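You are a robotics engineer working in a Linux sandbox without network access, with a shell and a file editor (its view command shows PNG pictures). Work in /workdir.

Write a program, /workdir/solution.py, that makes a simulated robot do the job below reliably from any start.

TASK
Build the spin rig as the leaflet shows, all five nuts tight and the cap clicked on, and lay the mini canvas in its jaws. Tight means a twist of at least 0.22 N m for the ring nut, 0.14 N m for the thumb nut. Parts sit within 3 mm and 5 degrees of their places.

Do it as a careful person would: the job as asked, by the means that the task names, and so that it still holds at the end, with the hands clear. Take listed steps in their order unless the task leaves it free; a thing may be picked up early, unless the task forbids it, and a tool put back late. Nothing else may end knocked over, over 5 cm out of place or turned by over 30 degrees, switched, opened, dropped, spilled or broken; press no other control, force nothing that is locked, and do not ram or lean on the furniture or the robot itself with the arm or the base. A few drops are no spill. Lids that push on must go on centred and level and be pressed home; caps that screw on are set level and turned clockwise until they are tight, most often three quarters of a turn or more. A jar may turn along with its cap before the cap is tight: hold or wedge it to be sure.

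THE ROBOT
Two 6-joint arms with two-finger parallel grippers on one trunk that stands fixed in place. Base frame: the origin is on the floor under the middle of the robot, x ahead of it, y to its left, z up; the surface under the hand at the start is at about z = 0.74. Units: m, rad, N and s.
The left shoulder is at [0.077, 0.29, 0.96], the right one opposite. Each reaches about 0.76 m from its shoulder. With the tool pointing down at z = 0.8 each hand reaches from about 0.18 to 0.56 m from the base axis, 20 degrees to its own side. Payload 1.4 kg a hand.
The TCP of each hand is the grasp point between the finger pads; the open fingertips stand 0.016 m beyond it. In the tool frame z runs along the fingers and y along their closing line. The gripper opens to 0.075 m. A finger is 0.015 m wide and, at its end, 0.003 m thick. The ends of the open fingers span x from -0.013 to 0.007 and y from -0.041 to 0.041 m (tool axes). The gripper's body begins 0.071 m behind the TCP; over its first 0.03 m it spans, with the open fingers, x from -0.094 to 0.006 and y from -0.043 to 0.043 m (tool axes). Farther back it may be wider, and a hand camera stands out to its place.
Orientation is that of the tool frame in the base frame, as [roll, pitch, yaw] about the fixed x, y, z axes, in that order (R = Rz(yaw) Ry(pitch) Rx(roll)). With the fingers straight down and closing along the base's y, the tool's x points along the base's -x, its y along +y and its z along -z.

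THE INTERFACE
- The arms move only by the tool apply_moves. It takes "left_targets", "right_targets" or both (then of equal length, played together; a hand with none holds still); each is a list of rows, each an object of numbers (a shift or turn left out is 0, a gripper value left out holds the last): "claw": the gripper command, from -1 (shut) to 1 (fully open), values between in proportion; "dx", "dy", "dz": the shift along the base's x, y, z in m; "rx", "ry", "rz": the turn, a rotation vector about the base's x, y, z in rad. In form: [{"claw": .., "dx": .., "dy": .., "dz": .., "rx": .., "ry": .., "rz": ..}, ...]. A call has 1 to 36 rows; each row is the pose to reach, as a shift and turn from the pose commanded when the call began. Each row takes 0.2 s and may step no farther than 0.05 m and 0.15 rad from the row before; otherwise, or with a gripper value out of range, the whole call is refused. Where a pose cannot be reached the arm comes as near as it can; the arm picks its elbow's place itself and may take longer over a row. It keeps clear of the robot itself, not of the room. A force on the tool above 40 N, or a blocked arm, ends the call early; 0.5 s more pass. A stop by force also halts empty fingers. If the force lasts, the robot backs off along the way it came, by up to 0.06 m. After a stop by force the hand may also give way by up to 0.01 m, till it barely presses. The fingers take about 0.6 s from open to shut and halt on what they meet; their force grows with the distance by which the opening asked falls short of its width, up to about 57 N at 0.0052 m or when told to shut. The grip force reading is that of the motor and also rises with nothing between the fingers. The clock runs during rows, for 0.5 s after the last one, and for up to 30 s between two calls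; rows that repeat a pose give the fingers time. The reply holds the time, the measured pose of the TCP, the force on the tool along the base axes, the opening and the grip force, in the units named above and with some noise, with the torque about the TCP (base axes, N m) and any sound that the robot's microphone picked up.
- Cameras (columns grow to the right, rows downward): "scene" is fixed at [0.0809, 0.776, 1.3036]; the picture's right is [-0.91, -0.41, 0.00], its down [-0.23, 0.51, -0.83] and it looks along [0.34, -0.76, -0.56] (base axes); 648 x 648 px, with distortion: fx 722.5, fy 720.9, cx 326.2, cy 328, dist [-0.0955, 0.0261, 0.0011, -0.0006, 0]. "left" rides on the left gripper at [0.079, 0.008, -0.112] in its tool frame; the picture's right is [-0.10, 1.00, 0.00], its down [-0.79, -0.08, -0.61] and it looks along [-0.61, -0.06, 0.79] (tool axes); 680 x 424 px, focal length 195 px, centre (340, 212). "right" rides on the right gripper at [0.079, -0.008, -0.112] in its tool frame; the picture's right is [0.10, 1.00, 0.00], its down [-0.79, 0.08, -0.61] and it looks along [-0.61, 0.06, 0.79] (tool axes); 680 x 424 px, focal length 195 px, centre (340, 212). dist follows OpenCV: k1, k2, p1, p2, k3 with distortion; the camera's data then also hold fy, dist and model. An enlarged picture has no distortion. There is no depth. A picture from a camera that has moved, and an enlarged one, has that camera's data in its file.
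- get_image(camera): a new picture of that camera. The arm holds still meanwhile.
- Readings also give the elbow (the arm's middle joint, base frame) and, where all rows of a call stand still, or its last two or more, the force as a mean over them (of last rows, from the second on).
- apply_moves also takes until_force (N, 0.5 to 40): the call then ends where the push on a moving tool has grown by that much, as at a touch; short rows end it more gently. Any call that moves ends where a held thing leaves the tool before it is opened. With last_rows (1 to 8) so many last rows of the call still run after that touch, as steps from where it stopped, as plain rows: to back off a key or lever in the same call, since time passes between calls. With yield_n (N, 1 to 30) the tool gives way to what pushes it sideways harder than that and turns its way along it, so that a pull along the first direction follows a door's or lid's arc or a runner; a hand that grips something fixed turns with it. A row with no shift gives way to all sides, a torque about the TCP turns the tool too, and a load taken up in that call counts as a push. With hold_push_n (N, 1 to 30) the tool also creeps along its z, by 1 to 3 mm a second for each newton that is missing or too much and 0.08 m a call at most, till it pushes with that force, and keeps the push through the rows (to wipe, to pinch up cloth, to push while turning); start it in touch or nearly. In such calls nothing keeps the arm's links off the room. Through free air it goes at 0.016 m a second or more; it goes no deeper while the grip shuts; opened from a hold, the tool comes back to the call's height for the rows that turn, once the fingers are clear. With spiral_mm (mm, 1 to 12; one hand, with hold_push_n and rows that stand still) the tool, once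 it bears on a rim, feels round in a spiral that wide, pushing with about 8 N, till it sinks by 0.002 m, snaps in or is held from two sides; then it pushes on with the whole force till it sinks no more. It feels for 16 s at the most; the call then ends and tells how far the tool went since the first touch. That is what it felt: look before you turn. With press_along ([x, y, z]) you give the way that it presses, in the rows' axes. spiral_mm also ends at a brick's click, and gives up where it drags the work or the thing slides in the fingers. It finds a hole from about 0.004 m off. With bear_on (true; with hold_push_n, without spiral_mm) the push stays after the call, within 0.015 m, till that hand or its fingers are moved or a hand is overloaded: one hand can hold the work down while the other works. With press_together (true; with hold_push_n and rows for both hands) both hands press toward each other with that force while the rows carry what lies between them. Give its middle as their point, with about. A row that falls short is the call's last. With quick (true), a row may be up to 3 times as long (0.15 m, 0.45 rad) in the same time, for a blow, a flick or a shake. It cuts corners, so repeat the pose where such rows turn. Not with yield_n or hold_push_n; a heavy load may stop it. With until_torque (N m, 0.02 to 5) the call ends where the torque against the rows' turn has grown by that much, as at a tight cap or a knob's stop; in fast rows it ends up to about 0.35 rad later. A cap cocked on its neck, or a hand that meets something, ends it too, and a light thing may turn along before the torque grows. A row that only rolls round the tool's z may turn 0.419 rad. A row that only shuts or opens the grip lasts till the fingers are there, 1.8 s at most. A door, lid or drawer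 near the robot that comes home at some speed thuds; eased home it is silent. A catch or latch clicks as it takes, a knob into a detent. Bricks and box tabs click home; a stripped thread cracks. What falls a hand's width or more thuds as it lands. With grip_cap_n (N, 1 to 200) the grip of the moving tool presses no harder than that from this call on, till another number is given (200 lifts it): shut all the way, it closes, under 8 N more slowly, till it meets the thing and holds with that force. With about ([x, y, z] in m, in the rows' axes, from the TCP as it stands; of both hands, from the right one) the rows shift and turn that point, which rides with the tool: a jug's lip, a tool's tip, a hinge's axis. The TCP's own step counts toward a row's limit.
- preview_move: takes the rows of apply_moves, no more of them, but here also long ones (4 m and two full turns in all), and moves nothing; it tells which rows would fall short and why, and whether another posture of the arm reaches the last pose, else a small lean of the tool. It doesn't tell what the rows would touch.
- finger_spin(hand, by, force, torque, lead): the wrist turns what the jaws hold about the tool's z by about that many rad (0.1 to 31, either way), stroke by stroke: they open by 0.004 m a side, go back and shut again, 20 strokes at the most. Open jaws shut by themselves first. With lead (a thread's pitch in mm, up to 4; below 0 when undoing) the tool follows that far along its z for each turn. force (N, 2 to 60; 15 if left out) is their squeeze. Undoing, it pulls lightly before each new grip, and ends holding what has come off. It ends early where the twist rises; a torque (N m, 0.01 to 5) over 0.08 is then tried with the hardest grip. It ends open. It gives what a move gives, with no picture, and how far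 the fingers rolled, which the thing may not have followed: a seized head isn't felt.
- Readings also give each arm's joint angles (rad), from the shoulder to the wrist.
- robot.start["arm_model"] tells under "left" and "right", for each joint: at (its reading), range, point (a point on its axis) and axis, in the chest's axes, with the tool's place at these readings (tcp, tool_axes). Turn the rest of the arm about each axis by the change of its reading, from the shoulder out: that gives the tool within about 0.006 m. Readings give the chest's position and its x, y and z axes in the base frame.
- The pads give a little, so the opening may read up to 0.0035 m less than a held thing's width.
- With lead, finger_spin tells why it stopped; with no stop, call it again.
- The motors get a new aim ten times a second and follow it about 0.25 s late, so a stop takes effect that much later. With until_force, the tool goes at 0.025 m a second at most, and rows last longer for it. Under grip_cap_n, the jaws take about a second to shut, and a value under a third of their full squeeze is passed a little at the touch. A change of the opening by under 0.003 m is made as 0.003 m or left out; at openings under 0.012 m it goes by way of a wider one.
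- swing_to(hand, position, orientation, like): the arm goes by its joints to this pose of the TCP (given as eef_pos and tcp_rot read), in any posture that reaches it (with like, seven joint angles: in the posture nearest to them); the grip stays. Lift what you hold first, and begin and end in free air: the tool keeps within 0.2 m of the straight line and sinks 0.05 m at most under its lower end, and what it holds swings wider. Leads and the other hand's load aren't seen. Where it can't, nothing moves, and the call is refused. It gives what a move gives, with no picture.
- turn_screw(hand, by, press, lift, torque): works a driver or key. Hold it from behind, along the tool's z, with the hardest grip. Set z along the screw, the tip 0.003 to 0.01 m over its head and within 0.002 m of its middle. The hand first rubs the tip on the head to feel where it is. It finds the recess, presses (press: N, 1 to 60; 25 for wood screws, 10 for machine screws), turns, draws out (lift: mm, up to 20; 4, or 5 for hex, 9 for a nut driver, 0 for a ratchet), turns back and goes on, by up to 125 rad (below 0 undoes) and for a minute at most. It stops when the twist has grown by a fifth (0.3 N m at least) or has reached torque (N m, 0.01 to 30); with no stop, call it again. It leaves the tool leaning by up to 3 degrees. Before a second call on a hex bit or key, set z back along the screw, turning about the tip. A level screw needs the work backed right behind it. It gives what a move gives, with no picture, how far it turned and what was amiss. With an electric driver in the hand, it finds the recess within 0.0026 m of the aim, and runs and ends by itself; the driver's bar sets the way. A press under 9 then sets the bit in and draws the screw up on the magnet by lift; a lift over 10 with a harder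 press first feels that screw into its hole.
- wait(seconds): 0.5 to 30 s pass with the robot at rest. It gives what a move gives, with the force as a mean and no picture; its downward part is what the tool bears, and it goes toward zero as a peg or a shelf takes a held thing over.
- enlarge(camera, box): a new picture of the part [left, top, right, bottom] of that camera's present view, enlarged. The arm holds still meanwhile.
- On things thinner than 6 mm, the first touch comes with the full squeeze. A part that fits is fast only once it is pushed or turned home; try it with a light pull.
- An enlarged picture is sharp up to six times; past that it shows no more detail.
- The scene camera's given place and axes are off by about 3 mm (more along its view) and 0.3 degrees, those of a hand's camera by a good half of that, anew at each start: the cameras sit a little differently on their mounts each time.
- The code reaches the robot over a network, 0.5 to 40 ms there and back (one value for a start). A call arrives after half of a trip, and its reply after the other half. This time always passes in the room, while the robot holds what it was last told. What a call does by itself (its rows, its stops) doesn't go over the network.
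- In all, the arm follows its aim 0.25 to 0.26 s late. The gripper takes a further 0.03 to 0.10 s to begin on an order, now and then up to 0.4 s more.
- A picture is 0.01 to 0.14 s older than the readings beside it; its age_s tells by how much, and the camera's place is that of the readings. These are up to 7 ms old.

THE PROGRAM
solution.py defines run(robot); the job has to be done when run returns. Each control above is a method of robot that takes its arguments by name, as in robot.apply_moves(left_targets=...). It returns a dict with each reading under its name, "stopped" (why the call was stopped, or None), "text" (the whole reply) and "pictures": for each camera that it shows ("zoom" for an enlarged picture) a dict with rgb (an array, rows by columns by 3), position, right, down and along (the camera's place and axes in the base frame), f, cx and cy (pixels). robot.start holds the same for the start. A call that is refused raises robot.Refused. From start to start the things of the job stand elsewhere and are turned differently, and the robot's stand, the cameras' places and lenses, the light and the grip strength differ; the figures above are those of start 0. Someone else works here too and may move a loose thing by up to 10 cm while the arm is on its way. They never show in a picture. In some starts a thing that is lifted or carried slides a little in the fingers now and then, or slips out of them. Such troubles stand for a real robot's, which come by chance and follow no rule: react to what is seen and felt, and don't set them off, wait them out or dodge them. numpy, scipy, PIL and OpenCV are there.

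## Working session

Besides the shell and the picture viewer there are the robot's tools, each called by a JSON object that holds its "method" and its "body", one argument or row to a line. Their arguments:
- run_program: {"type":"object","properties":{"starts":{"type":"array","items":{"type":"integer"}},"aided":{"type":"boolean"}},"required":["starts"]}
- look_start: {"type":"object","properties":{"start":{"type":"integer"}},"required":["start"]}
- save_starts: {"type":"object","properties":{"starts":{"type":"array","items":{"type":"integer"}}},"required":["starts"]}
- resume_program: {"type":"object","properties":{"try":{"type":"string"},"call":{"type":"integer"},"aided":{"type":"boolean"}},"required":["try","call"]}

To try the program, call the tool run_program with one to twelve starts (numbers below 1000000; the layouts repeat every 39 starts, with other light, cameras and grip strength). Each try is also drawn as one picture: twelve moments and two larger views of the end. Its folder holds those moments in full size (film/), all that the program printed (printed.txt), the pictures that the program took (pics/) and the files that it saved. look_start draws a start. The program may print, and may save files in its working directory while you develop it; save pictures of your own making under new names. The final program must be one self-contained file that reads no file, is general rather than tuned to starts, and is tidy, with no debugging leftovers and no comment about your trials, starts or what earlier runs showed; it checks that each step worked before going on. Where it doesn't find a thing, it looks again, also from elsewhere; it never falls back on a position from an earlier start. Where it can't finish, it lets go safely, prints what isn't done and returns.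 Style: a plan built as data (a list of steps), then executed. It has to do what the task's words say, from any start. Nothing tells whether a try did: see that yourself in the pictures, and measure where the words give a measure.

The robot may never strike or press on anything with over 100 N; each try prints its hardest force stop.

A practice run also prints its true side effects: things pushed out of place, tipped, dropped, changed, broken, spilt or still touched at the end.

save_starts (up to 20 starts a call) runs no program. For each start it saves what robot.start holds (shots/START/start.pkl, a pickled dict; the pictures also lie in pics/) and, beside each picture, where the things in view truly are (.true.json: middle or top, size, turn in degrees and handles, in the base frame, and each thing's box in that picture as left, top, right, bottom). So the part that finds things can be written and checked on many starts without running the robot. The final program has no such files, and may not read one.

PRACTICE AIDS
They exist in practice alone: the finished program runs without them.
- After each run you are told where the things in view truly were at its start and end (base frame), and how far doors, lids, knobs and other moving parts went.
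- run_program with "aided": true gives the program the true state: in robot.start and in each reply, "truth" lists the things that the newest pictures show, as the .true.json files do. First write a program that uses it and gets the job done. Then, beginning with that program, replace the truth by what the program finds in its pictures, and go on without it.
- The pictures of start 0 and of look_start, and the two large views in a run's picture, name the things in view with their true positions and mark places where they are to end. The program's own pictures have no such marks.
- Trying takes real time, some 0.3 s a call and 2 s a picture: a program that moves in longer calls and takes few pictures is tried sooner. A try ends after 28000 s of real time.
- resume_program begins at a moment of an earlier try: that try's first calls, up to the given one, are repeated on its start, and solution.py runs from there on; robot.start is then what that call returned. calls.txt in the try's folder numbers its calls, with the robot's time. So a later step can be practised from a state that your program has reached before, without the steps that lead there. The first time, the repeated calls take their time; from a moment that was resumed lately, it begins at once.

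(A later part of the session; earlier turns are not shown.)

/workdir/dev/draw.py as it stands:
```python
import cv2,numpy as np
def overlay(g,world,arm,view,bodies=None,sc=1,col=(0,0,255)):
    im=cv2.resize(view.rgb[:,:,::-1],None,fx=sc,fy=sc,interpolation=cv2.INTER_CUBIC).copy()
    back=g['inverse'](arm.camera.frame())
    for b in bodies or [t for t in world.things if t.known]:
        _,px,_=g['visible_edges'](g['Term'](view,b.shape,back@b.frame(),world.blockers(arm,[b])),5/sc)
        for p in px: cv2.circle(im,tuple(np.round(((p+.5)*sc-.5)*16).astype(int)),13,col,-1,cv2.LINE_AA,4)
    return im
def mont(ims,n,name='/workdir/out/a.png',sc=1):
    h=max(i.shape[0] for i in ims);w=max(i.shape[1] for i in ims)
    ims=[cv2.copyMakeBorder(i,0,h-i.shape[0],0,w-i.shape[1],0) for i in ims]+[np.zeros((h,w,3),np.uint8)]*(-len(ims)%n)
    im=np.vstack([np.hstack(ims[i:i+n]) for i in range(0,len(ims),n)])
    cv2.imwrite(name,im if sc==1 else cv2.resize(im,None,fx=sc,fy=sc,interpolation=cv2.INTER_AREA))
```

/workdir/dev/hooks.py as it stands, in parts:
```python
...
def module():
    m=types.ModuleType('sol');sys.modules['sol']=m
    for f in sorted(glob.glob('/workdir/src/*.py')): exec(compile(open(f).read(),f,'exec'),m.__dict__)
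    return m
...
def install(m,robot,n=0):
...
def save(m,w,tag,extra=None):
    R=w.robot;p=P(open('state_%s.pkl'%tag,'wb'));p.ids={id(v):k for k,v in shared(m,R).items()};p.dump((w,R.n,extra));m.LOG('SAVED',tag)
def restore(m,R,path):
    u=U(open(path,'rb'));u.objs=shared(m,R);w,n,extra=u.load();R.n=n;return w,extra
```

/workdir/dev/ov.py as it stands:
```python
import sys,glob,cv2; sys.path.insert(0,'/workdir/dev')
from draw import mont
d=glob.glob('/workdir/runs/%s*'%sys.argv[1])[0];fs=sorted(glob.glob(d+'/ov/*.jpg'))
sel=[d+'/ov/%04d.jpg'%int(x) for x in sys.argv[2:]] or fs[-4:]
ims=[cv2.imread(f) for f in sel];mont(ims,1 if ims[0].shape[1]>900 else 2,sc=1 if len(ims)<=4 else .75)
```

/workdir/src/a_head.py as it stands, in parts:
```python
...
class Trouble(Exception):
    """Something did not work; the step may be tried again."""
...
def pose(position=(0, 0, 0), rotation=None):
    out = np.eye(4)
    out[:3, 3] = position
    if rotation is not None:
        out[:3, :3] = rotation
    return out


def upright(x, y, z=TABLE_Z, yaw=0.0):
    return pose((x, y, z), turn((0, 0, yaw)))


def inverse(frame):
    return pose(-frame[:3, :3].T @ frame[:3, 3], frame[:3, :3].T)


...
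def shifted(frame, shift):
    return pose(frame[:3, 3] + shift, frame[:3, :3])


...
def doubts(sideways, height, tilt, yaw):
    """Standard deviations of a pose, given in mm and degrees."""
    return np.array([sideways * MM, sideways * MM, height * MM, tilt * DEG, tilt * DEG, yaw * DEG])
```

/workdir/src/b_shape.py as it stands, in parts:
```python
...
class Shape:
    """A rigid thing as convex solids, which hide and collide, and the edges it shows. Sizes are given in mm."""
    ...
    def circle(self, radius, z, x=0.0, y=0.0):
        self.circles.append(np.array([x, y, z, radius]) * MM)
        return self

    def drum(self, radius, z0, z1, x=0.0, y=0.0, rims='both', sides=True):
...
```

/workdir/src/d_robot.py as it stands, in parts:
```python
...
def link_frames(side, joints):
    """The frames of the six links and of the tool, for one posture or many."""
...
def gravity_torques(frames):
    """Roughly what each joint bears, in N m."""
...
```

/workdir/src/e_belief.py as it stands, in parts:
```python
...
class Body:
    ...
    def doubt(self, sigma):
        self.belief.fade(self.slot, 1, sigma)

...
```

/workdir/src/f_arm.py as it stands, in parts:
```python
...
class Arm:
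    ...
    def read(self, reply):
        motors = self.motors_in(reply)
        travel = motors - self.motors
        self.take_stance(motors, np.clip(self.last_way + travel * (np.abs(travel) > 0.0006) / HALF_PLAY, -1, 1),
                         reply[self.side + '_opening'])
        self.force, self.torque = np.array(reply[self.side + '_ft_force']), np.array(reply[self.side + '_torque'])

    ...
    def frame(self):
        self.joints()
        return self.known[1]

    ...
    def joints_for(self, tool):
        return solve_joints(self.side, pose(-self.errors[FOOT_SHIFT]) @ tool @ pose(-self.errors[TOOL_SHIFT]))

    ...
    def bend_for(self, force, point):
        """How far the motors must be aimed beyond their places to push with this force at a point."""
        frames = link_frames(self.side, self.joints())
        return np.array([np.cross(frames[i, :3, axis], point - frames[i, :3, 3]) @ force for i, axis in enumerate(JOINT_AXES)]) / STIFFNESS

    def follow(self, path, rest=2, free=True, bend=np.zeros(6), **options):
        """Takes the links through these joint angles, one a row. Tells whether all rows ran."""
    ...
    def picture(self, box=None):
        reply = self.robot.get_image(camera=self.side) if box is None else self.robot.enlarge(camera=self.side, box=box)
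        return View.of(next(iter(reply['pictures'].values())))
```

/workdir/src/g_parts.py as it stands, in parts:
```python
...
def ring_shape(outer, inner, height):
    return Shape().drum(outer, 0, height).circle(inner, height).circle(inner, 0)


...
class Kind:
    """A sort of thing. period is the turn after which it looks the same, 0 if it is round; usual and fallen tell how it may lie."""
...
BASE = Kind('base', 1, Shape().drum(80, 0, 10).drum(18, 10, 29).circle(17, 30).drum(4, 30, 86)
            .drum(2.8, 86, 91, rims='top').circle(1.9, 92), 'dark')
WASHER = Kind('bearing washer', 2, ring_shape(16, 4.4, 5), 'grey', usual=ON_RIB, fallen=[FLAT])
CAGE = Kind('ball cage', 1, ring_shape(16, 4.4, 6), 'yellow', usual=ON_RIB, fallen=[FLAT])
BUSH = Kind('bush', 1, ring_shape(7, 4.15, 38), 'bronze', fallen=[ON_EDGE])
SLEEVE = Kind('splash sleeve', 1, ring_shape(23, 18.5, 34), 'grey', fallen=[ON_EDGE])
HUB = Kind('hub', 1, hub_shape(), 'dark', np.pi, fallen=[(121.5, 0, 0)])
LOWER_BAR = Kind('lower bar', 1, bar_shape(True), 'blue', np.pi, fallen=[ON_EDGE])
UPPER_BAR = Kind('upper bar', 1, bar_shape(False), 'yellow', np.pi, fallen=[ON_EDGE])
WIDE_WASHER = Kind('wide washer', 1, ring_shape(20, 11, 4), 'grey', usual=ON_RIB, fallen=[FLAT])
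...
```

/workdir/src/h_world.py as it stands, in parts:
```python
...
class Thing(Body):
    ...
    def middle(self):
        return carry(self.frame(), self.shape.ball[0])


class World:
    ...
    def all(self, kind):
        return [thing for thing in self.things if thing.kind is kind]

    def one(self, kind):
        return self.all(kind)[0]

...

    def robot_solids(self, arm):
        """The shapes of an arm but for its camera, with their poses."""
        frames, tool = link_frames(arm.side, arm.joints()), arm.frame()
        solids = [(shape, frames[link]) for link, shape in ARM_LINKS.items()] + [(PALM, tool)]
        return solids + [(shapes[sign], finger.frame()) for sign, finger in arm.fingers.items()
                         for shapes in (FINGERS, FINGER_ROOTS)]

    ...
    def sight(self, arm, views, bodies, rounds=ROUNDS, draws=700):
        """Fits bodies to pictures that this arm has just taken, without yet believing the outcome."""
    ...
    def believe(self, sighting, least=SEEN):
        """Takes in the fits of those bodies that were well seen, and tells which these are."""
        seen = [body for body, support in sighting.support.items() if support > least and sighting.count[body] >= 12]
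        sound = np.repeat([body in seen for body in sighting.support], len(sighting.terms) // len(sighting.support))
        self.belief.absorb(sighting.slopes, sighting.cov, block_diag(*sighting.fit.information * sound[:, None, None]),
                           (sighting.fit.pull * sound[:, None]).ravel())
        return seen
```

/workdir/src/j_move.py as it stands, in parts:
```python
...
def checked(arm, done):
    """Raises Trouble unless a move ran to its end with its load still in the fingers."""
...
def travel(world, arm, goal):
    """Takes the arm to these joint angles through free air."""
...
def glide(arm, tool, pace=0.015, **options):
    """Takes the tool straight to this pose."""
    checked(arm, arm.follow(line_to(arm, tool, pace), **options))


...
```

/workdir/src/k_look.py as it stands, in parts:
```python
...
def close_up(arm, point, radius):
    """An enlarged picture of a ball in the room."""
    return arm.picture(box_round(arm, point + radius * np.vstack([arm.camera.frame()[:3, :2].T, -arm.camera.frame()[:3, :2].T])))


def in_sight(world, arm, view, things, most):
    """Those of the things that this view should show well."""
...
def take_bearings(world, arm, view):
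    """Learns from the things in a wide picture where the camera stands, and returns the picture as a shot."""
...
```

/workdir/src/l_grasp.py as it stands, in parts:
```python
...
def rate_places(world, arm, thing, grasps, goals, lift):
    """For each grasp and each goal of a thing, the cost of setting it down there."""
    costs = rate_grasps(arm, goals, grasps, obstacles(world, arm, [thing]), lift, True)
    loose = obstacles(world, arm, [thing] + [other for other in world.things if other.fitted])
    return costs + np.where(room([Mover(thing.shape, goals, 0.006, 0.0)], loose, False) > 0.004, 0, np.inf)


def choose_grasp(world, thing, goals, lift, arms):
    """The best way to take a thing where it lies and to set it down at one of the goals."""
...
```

{"method": "resume_program", "body": {
  "try": "019_start0",
  "call": 112
}}

```text
start 0: the program ran to its end; ended at 372 s after 120 calls; force stops 0; side effects: spin cage is still touched; picture: runs/025_start0/film.png
truly, at the start (base frame, m): round rig base middle [0.348, 0.043, 0.786], turned -86.0 degrees; bearing washer middle [0.2, -0.21, 0.754], turned 88.0 degrees; bearing washer middle [0.182, -0.314, 0.754], turned 91.0 degrees; ball cage middle [0.198, -0.262, 0.755], turned 88.0 degrees; splash sleeve middle [0.475, -0.167, 0.757], turned -113.0 degrees; bronze bush middle [0.322, -0.219, 0.759], turned -28.0 degrees; rig hub middle [0.364, -0.298, 0.76], turned -64.0 degrees; lower cross bar middle [0.298, 0.187, 0.753], turned -5.0 degrees; upper cross bar middle [0.357, 0.268, 0.753], turned 5.0 degrees; wide clamp washer middle [0.194, -0.368, 0.754], turned 88.0 degrees; canvas jaw middle [0.354, -0.099, 0.76], turned -158.0 degrees; canvas jaw middle [0.198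, -0.091, 0.76], turned -177.0 degrees; canvas jaw middle [0.498, -0.043, 0.76], turned -104.0 degrees; canvas jaw middle [0.327, -0.42, 0.76], turned 8.0 degrees; mini canvas middle [0.57, 0.267, 0.795], turned -110.0 degrees; ring nut middle [0.478, -0.4, 0.746], turned 48.0 degrees
truly, at the end (base frame, m): round rig base middle [0.348, 0.043, 0.786], turned -86.0 degrees; bearing washer middle [0.2, -0.21, 0.754], turned 88.0 degrees; bearing washer middle [0.348, 0.043, 0.772], turned 47.0 degrees; ball cage middle [0.347, 0.042, 0.829], turned 61.0 degrees; splash sleeve middle [0.475, -0.167, 0.757], turned -113.0 degrees; bronze bush middle [0.322, -0.219, 0.759], turned -28.0 degrees; rig hub middle [0.364, -0.298, 0.76], turned -64.0 degrees; lower cross bar middle [0.298, 0.187, 0.753], turned -5.0 degrees; upper cross bar middle [0.357, 0.268, 0.753], turned 5.0 degrees; wide clamp washer middle [0.194, -0.368, 0.754], turned 88.0 degrees; canvas jaw middle [0.354, -0.099, 0.76], turned -158.0 degrees; canvas jaw middle [0.198, -0.091, 0.76], turned -177.0 degrees; canvas jaw middle [0.498, -0.043, 0.76], turned -104.0 degrees; canvas jaw middle [0.327, -0.42, 0.76], turned 8.0 degrees; mini canvas middle [0.57, 0.267, 0.795], turned -110.0 degrees; ring nut middle [0.478, -0.4, 0.746], turned 48.0 degrees
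```

```bash
cd /workdir && grep TRY runs/025_start0/log.txt | cut -d']' -f2- | tr -s ' '
```

```text
 TRY 1 2 4 [ 0.8 2.5 91.7] [ 0.4 0.2 90.2] [-0.9 0.2 86.7] [ 0.8 -0.7 86.7] [ 0.3 -1.3 85.8]
 TRY 1 4 2 [ 2. 0.4 88.4] [-0.4 -1.4 85.8] [-0.9 0.2 81.8]
 TRY 2 2 4 [ 0.4 -0.4 88.1] [ 0.2 -1.9 86.4] [ 2.1 -1.6 86.1] [-0.1 -1.4 85.5] [ 0.9 -1.5 82.4]
 TRY 2 4 2 [ 1.3 3. 92.2] [ 0.4 -1.9 86.7] [-0.4 -0.9 82.5]
 TRY 2 7 1 [-0.6 1. 87.2] [ 1.1 -1.3 77.3]
 TRY 4 5 4 [ 0.2 -0.3 87.5] [-0. -1.3 85.3] [-0.1 -0.1 85.4] [ 0.6 -0.6 85.5] [ 0.8 -0.4 85.8]
 TRY 1 2 1 [ 0.2 1.5 87.4] [ 1.1 -0.8 82.8]
 TRY 1 4 1 [-0.5 1.1 86.3] [ 1.5 0.6 84.2]
 TRY 2 2 4 [ 1.3 1.2 90.9] [ 1.3 -2.9 86.8] [-0.3 -1.1 86. ] [-0.2 -0.7 85.7] [-0.5 -0.3 81.1]
 TRY 2 4 4 [-0.7 1.5 91. ] [ 0.2 -2.2 86.4] [-0.7 0.1 86.5] [ 1. -1.2 85.9] [ 0.2 -0.8 81. ]
 TRY 2 7 2 [ 0. 1.9 91.8] [ 0.4 -0.9 86.6] [ 0.3 -0.2 82.3]
 TRY 4 5 1 [ 1.7 0.7 86.7] [ 2.3 -2.2 84.4]
 TRY 1 2 4 [-1.1 1.2 91.1] [-0.6 -1.6 89.9] [-0.4 -1.5 85.9] [-1. -0.7 86.4] [ 0.3 -1.2 86.3]
 TRY 1 4 2 [-1.7 0.2 87. ] [ 0.5 -0.6 86.5] [-0.5 -1.1 84. ]
 TRY 2 2 2 [ 0.7 0.4 85.9] [ 0.5 -0.3 85.5] [-0.4 -0.7 83. ]
 TRY 2 4 2 [ 0.4 0.9 85.9] [-0.1 -2. 84.6] [-0.6 -1.1 78.5]
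 TRY 2 7 4 [ 0.6 -1.5 86.3] [ 0.9 -2.9 85.2] [-0.9 -0.7 85.8] [-0.5 -0.6 85. ] [-1. 0. 81.4]
 TRY 4 5 4 [-0.8 -0.9 85.9] [-0.1 -1.3 85.3] [ 0.3 -1.4 85.7] [ 0.2 -1.3 85.9] [ 2.1 -2.9 84.7]
```

```bash
cd /workdir
cat > src/n_mount.py <<'EOF'
# ---------------------------------------------------------------- fitting a held part onto the rig

SEATED = 0.0022
ABOVE_ENTRY = 0.015
LIGHT_PUSH = 1.3


def watch_rig(world, arm, spot, also=()):
    """Fits the rig, and what else is named, to a close-up of a (point, radius) spot. Tells what was seen."""
    view = close_up(arm, *spot)
    shown = in_sight(world, arm, view, [thing for thing in world.things if thing.fitted and thing not in also], 6)
    return world.believe(world.sight(arm, [view], list(also) + shown)) if also or shown else []


class Mating:
    """A held part on its way down onto its seat, which is given in the axes of the part that carries it."""

    def __init__(self, world, arm, carrier, seat, entry):
        self.world, self.arm, self.thing, self.carrier, self.seat, self.entry = world, arm, arm.held, carrier, seat, entry

    def tool(self, height, aside=(0, 0, 0), yaw=0.0):
        goal = self.carrier.frame() @ self.seat @ upright(0, 0, height, yaw)
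        return shifted(goal, aside) @ inverse(self.thing.local)

    def miss(self):
        return gap(self.thing.frame(), self.carrier.frame() @ self.seat)

    def height(self):
        return self.miss()[2]

    def observe(self):
        self.world.loosen_rotor(1.5 * DEG)
        self.thing.doubt(doubts(0.1, 0.1, 0.3, 0.1))
        seat = (self.carrier.frame() @ self.seat)[:3, 3]
        seen = watch_rig(self.world, self.arm, ((seat + self.thing.frame()[:3, 3]) / 2, 0.075), [self.thing])
        LOG('   miss', self.miss() * ([1000] * 3 + [57.3] * 3))
        if self.thing not in seen or len(seen) < 2:
            raise Trouble('the %s or its seat is not to be seen' % self.thing.kind.name)

    def centre(self, height):
        glide(self.arm, self.tool(height), 0.008)
        servo(self.world, self.arm, lambda: self.tool(height), self.observe, self.thing.local[:3, 3], 0.0009, 5)

    def sweep(self, direction, reach=0.004, push=LIGHT_PUSH, yaw=0.0):
        """Slides the part to and fro across its seat while it bears lightly on what is under it."""
        height, way = self.height(), reach * np.array([np.cos(direction), np.sin(direction), 0])
        tools = [self.tool(height, way * share, yaw * share) for share in np.sin(np.arange(1, 13) * np.pi / 6)]
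        checked(self.arm, self.arm.follow(self.arm.joints_for(np.array(tools)), rest=0, free=False,
                                          bend=self.arm.bend_for(-push * UP, self.thing.frame()[:3, 3])))
        LOG('   swept', self.miss() * ([1000] * 3 + [57.3] * 3))

    def sink(self, floor):
        """Lowers the part till it is this high above its seat, feeling for the way where it catches."""
        lowest, stalls, step = self.height(), 0, 0.006
        while stalls < 14:
            if stalls % 5 == 4:
                self.centre(self.height() + 0.004)
            aim = max(self.height() - step, floor - 0.002)
            glide(self.arm, self.tool(aim), 0.003, free=False)
            LOG('   sank', aim * 1000, self.miss() * ([1000] * 3 + [57.3] * 3))
            if self.height() < floor + SEATED:
                self.observe()
                if self.height() < floor + SEATED:
                    return
            if self.height() < lowest - 0.003:
                lowest, stalls, step = self.height(), 0, 0.012 if self.height() < aim + 0.002 and self.height() < self.entry - 0.01 else 0.006
            else:
                self.observe()
                stalls, step, miss = stalls + 1, 0.005, self.miss()
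                self.sweep(np.arctan2(-miss[1], -miss[0]) + self.world.rng.normal(0, 0.3))
        raise Trouble('the %s does not go down onto its seat' % self.thing.kind.name)


def bring_over(world, arm, carrier, seats, entry):
    """Carries the held part to just above the best of these seats."""
    thing, lift = arm.held, entry + ABOVE_ENTRY
    costs = rate_places(world, arm, thing, [arm.grasp._replace(tool=inverse(thing.local))], carrier.frame() @ seats, lift)[0]
    LOG('place cost', costs.min())
    if not np.isfinite(costs.min()):
        raise Trouble('the %s cannot be set down as it is held' % thing.kind.name)
    mating = Mating(world, arm, carrier, seats[costs.argmin()], entry)
    clear_way(world, arm)
    travel(world, arm, arm.joints_for(mating.tool(lift)))
    take_bearings(world, arm, arm.picture())
    mating.observe()
    mating.centre(entry + 0.003)
    return mating


def settle(world, arm, thing, carrier, seat):
    """Checks that a part which has been let go lies on its seat."""
    thing.put(carrier, carrier.frame() @ seat, doubts(0.5, 1.5, 1.5, 1.0 if thing.kind.period else 0))
    thing.fitted = True
    world.loosen_rotor(3 * DEG)
    seen = watch_rig(world, arm, (thing.middle(), 0.08), [thing])
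    LOG('SITS', thing.kind.name, thing in seen, gap(thing.local, seat) * ([1000] * 3 + [57.3] * 3))
EOF
python - <<'EOF'
s=open('src/h_world.py').read()
s=s.replace('''    def robot_solids(self, arm):''','''    def loosen_rotor(self, angle):
        """Allows for the hub having turned by about this angle with all that is on it."""
        if self.one(HUB).fitted:
            self.one(HUB).doubt(doubts(0.05, 0, 0.05, angle / DEG))

    def robot_solids(self, arm):''')
open('src/h_world.py','w').write(s)
s=open('src/g_parts.py').read()
s=s.replace("CAGE = Kind('ball cage', 1, ring_shape(16, 4.4, 6),","CAGE = Kind('ball cage', 1, Shape().drum(16, 1, 5).circle(4.4, 5).circle(4.4, 1).drum(3, 0, 1, rims='none', sides=False),")
open('src/g_parts.py','w').write(s)
EOF
cat > dev/t_thread.py <<'EOF'
import sys; sys.path.insert(0,'/workdir/dev')
import hooks,traceback
m=hooks.module();globals().update({k:v for k,v in m.__dict__.items() if not k.startswith('__')})
def ring(z,n=24,r=0,a0=0): return np.array([upright(0,0,0,a0+a)@pose((r*MM,0,z*MM)) for a in np.arange(n)*2*np.pi/n])
def thread(w,kind,ck,seats,entry,tag,stop=False):
    LOG=m.LOG;c=w.one(ck);t=next(t for t in w.all(kind) if not t.fitted);entry*=MM
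    ch=approach(w,t,lambda arms:choose_grasp(w,t,c.frame()@seats,entry+ABOVE_ENTRY,arms));a=ch.arm
    pick(w,a,t,ch.grasp)
    mt=bring_over(w,a,c,seats,entry)
    hooks.save(m,w,'e'+tag,mt)
    if stop: return
    mt.sink(ch.grasp.hover)
    let_go(w,a,np.zeros(6));settle(w,a,t,c,mt.seat)
    hooks.save(m,w,'d'+tag)
P=((WASHER,BASE,ring(30),62),(CAGE,BASE,ring(35),57),(WASHER,BASE,ring(41),51),(BUSH,BASE,ring(46),46),(SLEEVE,BASE,ring(10),82),(HUB,BASE,ring(46),46),
   (LOWER_BAR,HUB,ring(8,2),38),(UPPER_BAR,HUB,ring(8,2,a0=np.pi/2),38),(WIDE_WASHER,HUB,ring(18),28))
def run(robot):
    R=hooks.install(m,robot);w,_=hooks.restore(m,R,'/workdir/runs/019_start0/state_d0.pkl')
    try:
        for i,p in list(enumerate(P))[1:]: thread(w,*p,str(i))
    except Exception: print(traceback.format_exc()[-700:])
EOF
cp dev/t_thread.py solution.py
```

```text
(no output)
```

{"method": "resume_program", "body": {
  "try": "019_start0",
  "call": 78
}}

```text
start 0: the program ran to its end; ended at 309 s after 171 calls; force stops 0; side effects: spin shield is still touched; picture: runs/026_start0/film.png
truly, at the start (base frame, m): round rig base middle [0.348, 0.043, 0.786], turned -86.0 degrees; bearing washer middle [0.2, -0.21, 0.754], turned 88.0 degrees; bearing washer middle [0.182, -0.314, 0.754], turned 91.0 degrees; ball cage middle [0.198, -0.262, 0.755], turned 88.0 degrees; splash sleeve middle [0.475, -0.167, 0.757], turned -113.0 degrees; bronze bush middle [0.322, -0.219, 0.759], turned -28.0 degrees; rig hub middle [0.364, -0.298, 0.76], turned -64.0 degrees; lower cross bar middle [0.298, 0.187, 0.753], turned -5.0 degrees; upper cross bar middle [0.357, 0.268, 0.753], turned 5.0 degrees; wide clamp washer middle [0.194, -0.368, 0.754],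 turned 88.0 degrees; canvas jaw middle [0.354, -0.099, 0.76], turned -158.0 degrees; canvas jaw middle [0.198, -0.091, 0.76], turned -177.0 degrees; canvas jaw middle [0.498, -0.043, 0.76], turned -104.0 degrees; canvas jaw middle [0.327, -0.42, 0.76], turned 8.0 degrees; mini canvas middle [0.57, 0.267, 0.795], turned -110.0 degrees; ring nut middle [0.478, -0.4, 0.746], turned 48.0 degrees
truly, at the end (base frame, m): round rig base middle [0.348, 0.043, 0.786], turned -86.0 degrees; bearing washer middle [0.348, 0.043, 0.784], turned -129.0 degrees; splash sleeve middle [0.351, 0.044, 0.786], turned -55.0 degrees; bronze bush middle [0.348, 0.043, 0.805], turned -104.0 degrees; rig hub middle [0.364, -0.298, 0.76], turned -64.0 degrees; lower cross bar middle [0.298, 0.187, 0.753], turned -5.0 degrees; upper cross bar middle [0.357, 0.268, 0.753], turned 5.0 degrees; wide clamp washer middle [0.194, -0.368, 0.754], turned 88.0 degrees; canvas jaw middle [0.354, -0.099, 0.76], turned -158.0 degrees; canvas jaw middle [0.198, -0.091, 0.76], turned -177.0 degrees; canvas jaw middle [0.498, -0.043, 0.76], turned -104.0 degrees; canvas jaw middle [0.327, -0.42, 0.76], turned 8.0 degrees; mini canvas middle [0.57, 0.267, 0.795], turned -110.0 degrees; ring nut middle [0.478, -0.4, 0.746], turned 48.0 degrees; thumb nut middle [0.278, 0.369, 0.745], turned 96.0 degrees; thumb nut middle [0.335, 0.341, 0.745], turned -101.0 degrees
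Traceback (most recent call last):
  File "solution.py", line 20, in run
    for i,p in list(enumerate(P))[1:]: thread(w,*p,str(i))
                                       ~~~~~~^^^^^^^^^^^^^
  File "solution.py", line 12, in thread
    mt.sink(ch.grasp.hover)
    ~~~~~~~^^^^^^^^^^^^^^^^
  File "/workdir/src/n_mount.py", line 68, in sink
    self.observe()
    ~~~~~~~~~~~~^^
  File "/workdir/src/n_mount.py", line 38, in observe
    raise Trouble('the %s or its seat is not to be seen' % self.thing.kind.name)
sol.Trouble: the splash sleeve or its seat is not to be seen
```

```bash
cd /workdir && grep -v " see \|servo" runs/026_start0/log.txt | sed 's/ c[0-9]*\]/]/' | tr -s ' ' | cut -c1-110
```

```text
[78 0s] approach ball cage right cost 1.06 [ 0. 0.3 2.3 0.8 -0.1 0.3] (0.032, 40, 0.0035, np.float64(0.2094395
[95 126s] shut 30.1 of 32.0
[97 128s] in hand [-3.5 0. -1.4 0.3 -0.6 0.1]
[97 128s] place cost 0.4004761693294724
[101 136s] miss [-2. 1.6 69.2 -0.6 0.4 0.4]
[103 138s] miss [ 7.3 -1.1 65.8 -0. -0.7 -0.5]
[105 139s] miss [ 2.2 0.4 61.9 -0.1 -0.3 0.1]
[107 140s] miss [ 0.7 -0.8 59.4 -0.3 -0.1 0. ]
[109 142s] miss [ 0.2 -0.2 58.8 -0.1 -0.1 0. ]
[109 142s] SAVED e1
[110 143s] sank 52.84300662158426 [ 1.4 0.6 54.1 0.2 -0.4 0. ]
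[111 145s] sank 48.115010875031345 [ 1.8 0.8 51.2 0.3 -0.5 -0. ]
[112 145s] miss [ 1.4 0.5 51.1 0.2 -0.4 0. ]
[113 148s] swept [-1.2 0.3 46.8 0.4 0.1 -0.1]
[114 149s] sank 41.803179845943845 [-0.1 0.6 45.7 0.5 0. -0.1]
[115 151s] sank 39.730027055938315 [-0.9 0.4 40.8 0.3 -0.2 0.1]
[116 153s] sank 28.847793156713497 [ 0. -0.3 29.1 0.1 -0.2 0. ]
[117 155s] sank 17.08990659241417 [ 0. -0.4 17.9 -0.1 -0. 0. ]
[118 157s] sank 5.892031884900961 [ 0.2 -0.1 8.5 0.2 -0.3 0. ]
[119 159s] sank 2.461699315036708 [ 0.5 0.3 6.7 0.2 -0.3 -0. ]
[120 159s] miss [ 0.5 0.1 6.6 0.1 -0.4 -0.1]
[121 162s] swept [ 0.3 0.4 3.8 0. -0.2 0.1]
[122 163s] sank 1.5 [-0.2 0.1 3. -0. -0.1 0.1]
[123 163s] miss [-0. -0.3 3. -0.2 -0.1 0.1]
[126 166s] SITS ball cage True [-0.9 0.2 4. -0. -0.6 0. ]
[126 166s] SAVED d1
[126 166s] approach bearing washer right cost 1.09 [ 0.3 0.4 2.2 0.8 -0.1 0.3] (0.032, 40, 0.0035, np.float64(
[145 185s] shut 30.4 of 32.0
[147 187s] in hand [-0.1 -0. 0.8 0.3 0.4 0.1]
[147 187s] place cost 0.4149469584949209
[150 195s] miss [-2. 2.7 66.6 0.3 0.7 0.1]
[152 197s] miss [-1.2 1.7 53.8 0.5 0.5 0. ]
[154 198s] miss [-1.6 -1. 51.4 -0. 0.4 0. ]
[156 199s] miss [-1.5 -1.3 51.6 -0.1 0.4 0. ]
[158 201s] miss [-1.5 -1.3 51.6 -0.1 0.4 -0. ]
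[160 202s] miss [-1.6 -1.3 51.5 -0.2 0.5 0. ]
[162 203s] miss [-1.6 -1.6 51.6 -0.3 0.6 -0. ]
[162 203s] SAVED e2
[163 205s] sank 45.62801687603369 [ 0.5 1.6 47.6 0.5 -0. 0. ]
[164 206s] sank 41.57268826173322 [ 1.3 0.9 45.6 0.5 -0.4 -0. ]
[165 206s] miss [ 1.1 0.9 45.5 0.5 -0.3 -0. ]
[166 209s] swept [ 0. 0.9 39.1 0.1 0.4 -0. ]
[167 211s] sank 34.05204685166242 [ 0.1 0.9 35.2 0.2 0.1 0. ]
[168 213s] sank 23.190202725156716 [ 0.5 0.4 24.7 0.2 -0. 0. ]
[169 215s] sank 12.681578287378269 [ 0.5 0.4 16.2 0.1 0. -0. ]
[170 216s] sank 10.227705117169977 [ 0.6 0.7 13.4 0.3 -0.1 -0. ]
[171 216s] miss [ 0.3 0.3 13.3 0.2 0.1 -0.1]
[172 220s] swept [-0.7 0.1 8.3 0. 0.1 0.1]
[173 221s] sank 3.2628910141778755 [-0.4 0.3 4.4 0.4 -0.1 -0.1]
[174 221s] miss [ 0.2 0.3 4.7 0.5 0.1 -0.2]
[177 224s] SITS bearing washer True [ 0.5 -0.1 2. -0.2 -0.2 0. ]
[177 224s] SAVED d2
[177 224s] approach bush right cost 0.74 [ 0.4 0.3 2.1 0.7 0. -0.7] (0.014, 40, 0.0, np.float64(0.0))
[187 238s] shut 13.0 of 14.0
[189 240s] in hand [ 0.3 -0.1 -1.4 0.2 0.2 0. ]
[189 240s] place cost 0.33349856637396547
[192 244s] miss [ 0.1 -0.1 64.1 0.4 0.1 0.1]
[194 246s] miss [ 2. 0.1 50.2 -0.3 -0.2 -0.2]
[196 247s] miss [ 0.9 0.7 48.6 -0. 0. 0. ]
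[198 248s] miss [-0.4 -0.6 45.7 -0.3 0.3 -0. ]
[200 250s] miss [-1.2 -1.3 46.9 -0.4 0.5 -0. ]
[202 251s] miss [-0.2 -1.4 45.2 -0.5 0.2 -0. ]
[204 252s] miss [ 0.1 -1.2 46.1 -0.3 0.1 -0.1]
[204 252s] SAVED e3
[205 254s] sank 40.12302834131088 [-0.1 -0.3 39.5 -0. 0. -0. ]
[206 255s] sank 33.52446745452243 [ 0.7 0.1 36.1 0.1 -0.1 -0.1]
[207 257s] sank 30.076300029052824 [ 0.3 -0.2 32. 0. -0.1 -0.1]
[208 259s] sank 20.02124137747786 [ 0.1 -0.1 22.5 0.2 -0.2 -0.1]
[209 260s] sank 16.52479989418055 [ 0.4 0.4 18. 0.1 -0.1 -0. ]
[210 263s] sank 6.035245283783641 [ 0.3 0.1 8.2 0.2 -0.2 -0.1]
[211 264s] sank 2.188239672003106 [ 0.1 0.2 3.1 0.3 -0.3 -0.1]
[212 266s] sank -2.0 [ 0.5 0.9 0.1 0.1 -0.1 -0. ]
[213 266s] miss [ 0.3 0.1 0.2 -0.1 -0.1 -0. ]
[216 269s] SITS bush True [ 0.2 0.1 0.4 -0. 0.2 0. ]
[216 269s] SAVED d3
[216 269s] approach splash sleeve right cost 0.73 [0.3 0.7 1.5 0.8 0.1 0.6] (0.046, 20, 0.0, np.float64(0.1047
[232 283s] shut 44.9 of 46.0
[234 285s] in hand [-1.1 -0.1 -1. 0.1 -0.2 -0. ]
[234 285s] place cost 0.2786339002259967
[237 290s] miss [-2.5 1.2 96.4 -0.3 0. 0.4]
[239 292s] miss [-0.2 -0.6 86.1 0.1 0.1 -0.1]
[239 292s] SAVED e4
[240 293s] sank 80.09467137936232 [-0. -2. 78.4 -0.3 -0.1 -0.1]
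[241 295s] sank 72.42927170887758 [ 0.3 -0.2 74.1 0.1 -0.2 -0. ]
[242 296s] sank 68.05998609586229 [-0.4 -0.3 67.7 -0.2 0.2 0. ]
[243 298s] sank 55.69140885198011 [ 1.1 0.9 56.9 -0.1 0. -0. ]
[244 301s] sank 44.93869589270928 [ 0.6 0.5 46.1 0. -0.1 0. ]
[245 303s] sank 34.13645765835195 [ 0.8 1. 35.7 0. -0.1 0. ]
[246 305s] sank 23.68629457647021 [ 0.7 1. 25. 0. -0.1 0. ]
[247 307s] sank 13.04582585267956 [ 2.2 1.9 19.9 0.3 -0.3 -0.1]
[248 308s] sank 13.939227178520035 [ 2.4 1.8 19.8 0.3 -0.3 -0.1]
[249 308s] miss [ 3.2 1.1 19.6 0.2 -0.4 -0.2]
```

```bash
cd /workdir && grep " see " runs/026_start0/log.txt | grep -E "^\[(126|177|216|239|249) "; python dev/ov.py 026 126 177 216 249
```

```text
[126 166s c4]   see r cage:0.90/101:5.1 base:0.86/204:0.9
[177 224s c7]   see r washer:0.96/95:3.1 base:0.88/190:0.6
[216 269s c9]   see r bush:0.98/87:0.5 base:0.88/232:0.7 washer:0.55/47:0.6 washer:0.89/85:0.8 cage:0.72/61:0.7
[239 292s c11]   see r sleeve:0.95/243:0.0 base:0.93/199:0.7 washer:0.90/68:0.6 cage:0.79/67:0.6 washer:0.94/87:0.9 bush:1.00/19:0.5
[249 308s c12]   see r sleeve:0.40/209:0.3 base:0.94/145:1.2 bush:1.00/76:1.2
```

View /workdir/out/a.png

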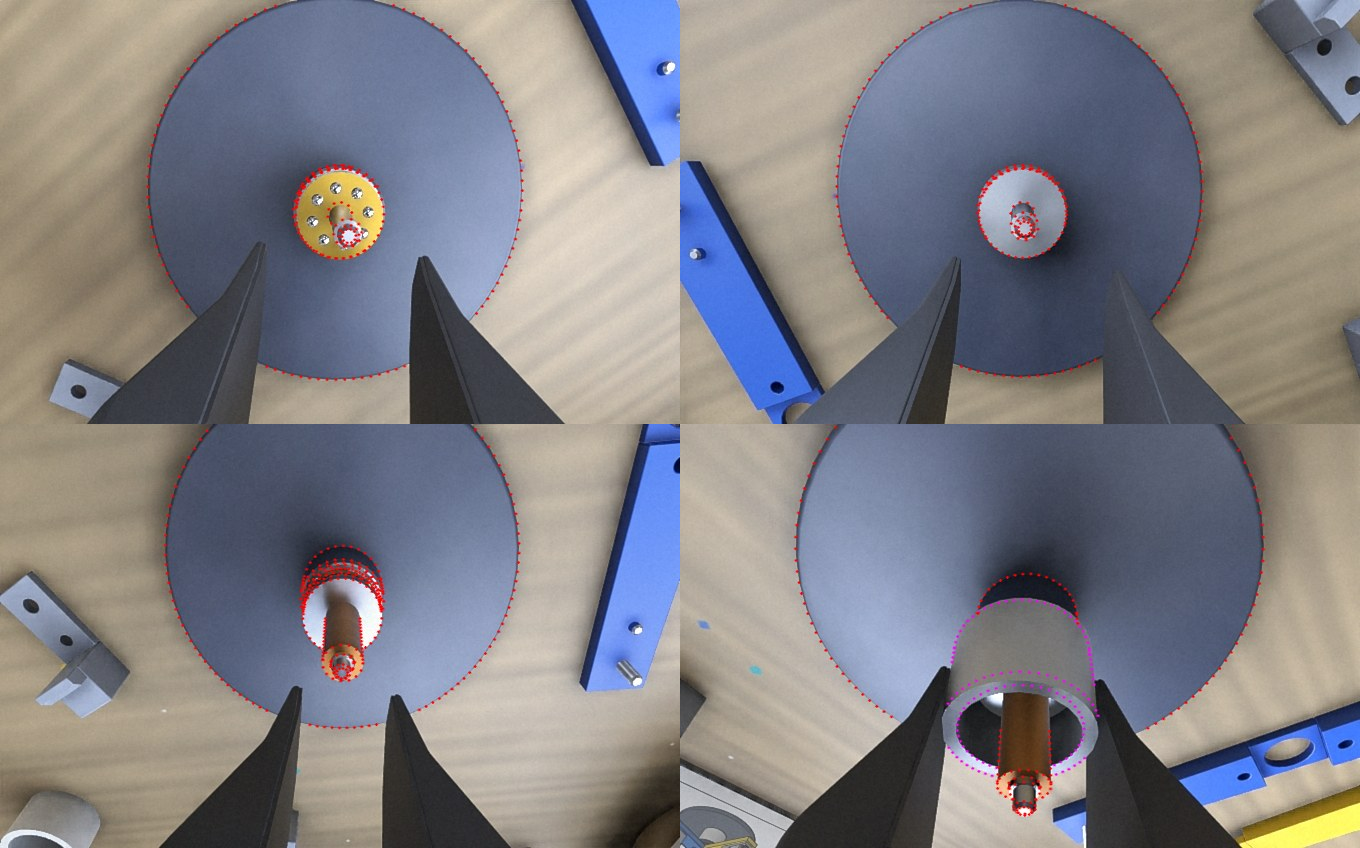

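```bash
cd /workdir && cat > dev/lagfit.py <<'EOF'
import sys,glob; sys.path.insert(0,'/workdir/dev')
import hooks,numpy as np
m=hooks.module()
for side in('left','right'):
    D=np.array([l.split()[1:] for a in sys.argv[1:] for f in glob.glob('/workdir/runs/%s*/lags.txt'%a) for l in open(f) if l.startswith(side)],float)
    if len(D)<15: continue
    q,mv,lag,last,err=(D[:,1+6*i:7+6*i] for i in range(5));tau=m.gravity_torques(m.link_frames(side,q));print(side,len(D))
    for j in range(6):
        way=np.sign(np.where(np.abs(last[:,j])>.0012,last[:,j],mv[:,j]));k=(way*mv[:,j]>.004)
        o=[]
        for X in (np.c_[1+0*way,way],np.c_[1+0*way,way,tau[:,j]],np.c_[1+0*way,way,tau[:,j],way*np.abs(tau[:,j])],np.c_[1+0*way,way,tau[:,j],way*np.abs(tau[:,j]),way*np.minimum(np.abs(last[:,j]),.03)/.03]):
            c=np.linalg.lstsq(X[k],lag[k,j]*1000,rcond=None)[0];o.append('%s %.1f'%(c,np.std(lag[k,j]*1000-X[k]@c)))
        print(j,k.sum(),'tau %.1f..%.1f'%(tau[:,j].min(),tau[:,j].max()),*o,sep=' | ')
EOF
python dev/lagfit.py 023 024 025 026 | tr -s ' '
```

```text
right 126
0 | 55 | tau 0.0..0.0 | [0.6 5.6] 2.9 | [0.6 5.6 0. ] 2.9 | [0.6 5.6 0. 0. ] 2.9 | [0.6 5.2 0. 0. 2. ] 2.8
1 | 83 | tau 5.3..11.6 | [-5.7 23.7] 5.8 | [-2.3 23.7 -0.3] 5.8 | [-1.5 3.5 -0.4 2. ] 4.5 | [-2.2 0.7 -0.3 2.1 2.5] 4.4
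2 | 103 | tau 2.0..5.5 | [-2.8 12.9] 7.3 | [-6.4 13. 0.8] 7.3 | [-4.4 4.8 0.4 1.8] 7.2 | [-7.2 1.4 1.1 1.9 5.5] 7.0
3 | 113 | tau -0.6..0.3 | [ 0.9 10.8] 5.4 | [ 0.5 10.7 -3. ] 5.4 | [ 0.5 10.2 -2.8 3.9] 5.4 | [ 0.6 10.4 -2.7 3.9 -0.2] 5.4
4 | 48 | tau -0.2..0.2 | [-1.5 10.9] 5.0 | [ 0.4 10.6 -24.2] 4.0 | [ -0.2 6.7 -22. 32.7] 3.0 | [ -0.2 6.5 -21.9 32.1 1.2] 3.0
5 | 44 | tau -0.0..0.0 | [ 1. 10.5] 3.4 | [ 1. 10.5 -0. ] 3.4 | [ 1. 10.5 -0. 0. ] 3.4 | [1.1 9.1 0. 0. 5.4] 2.9
```

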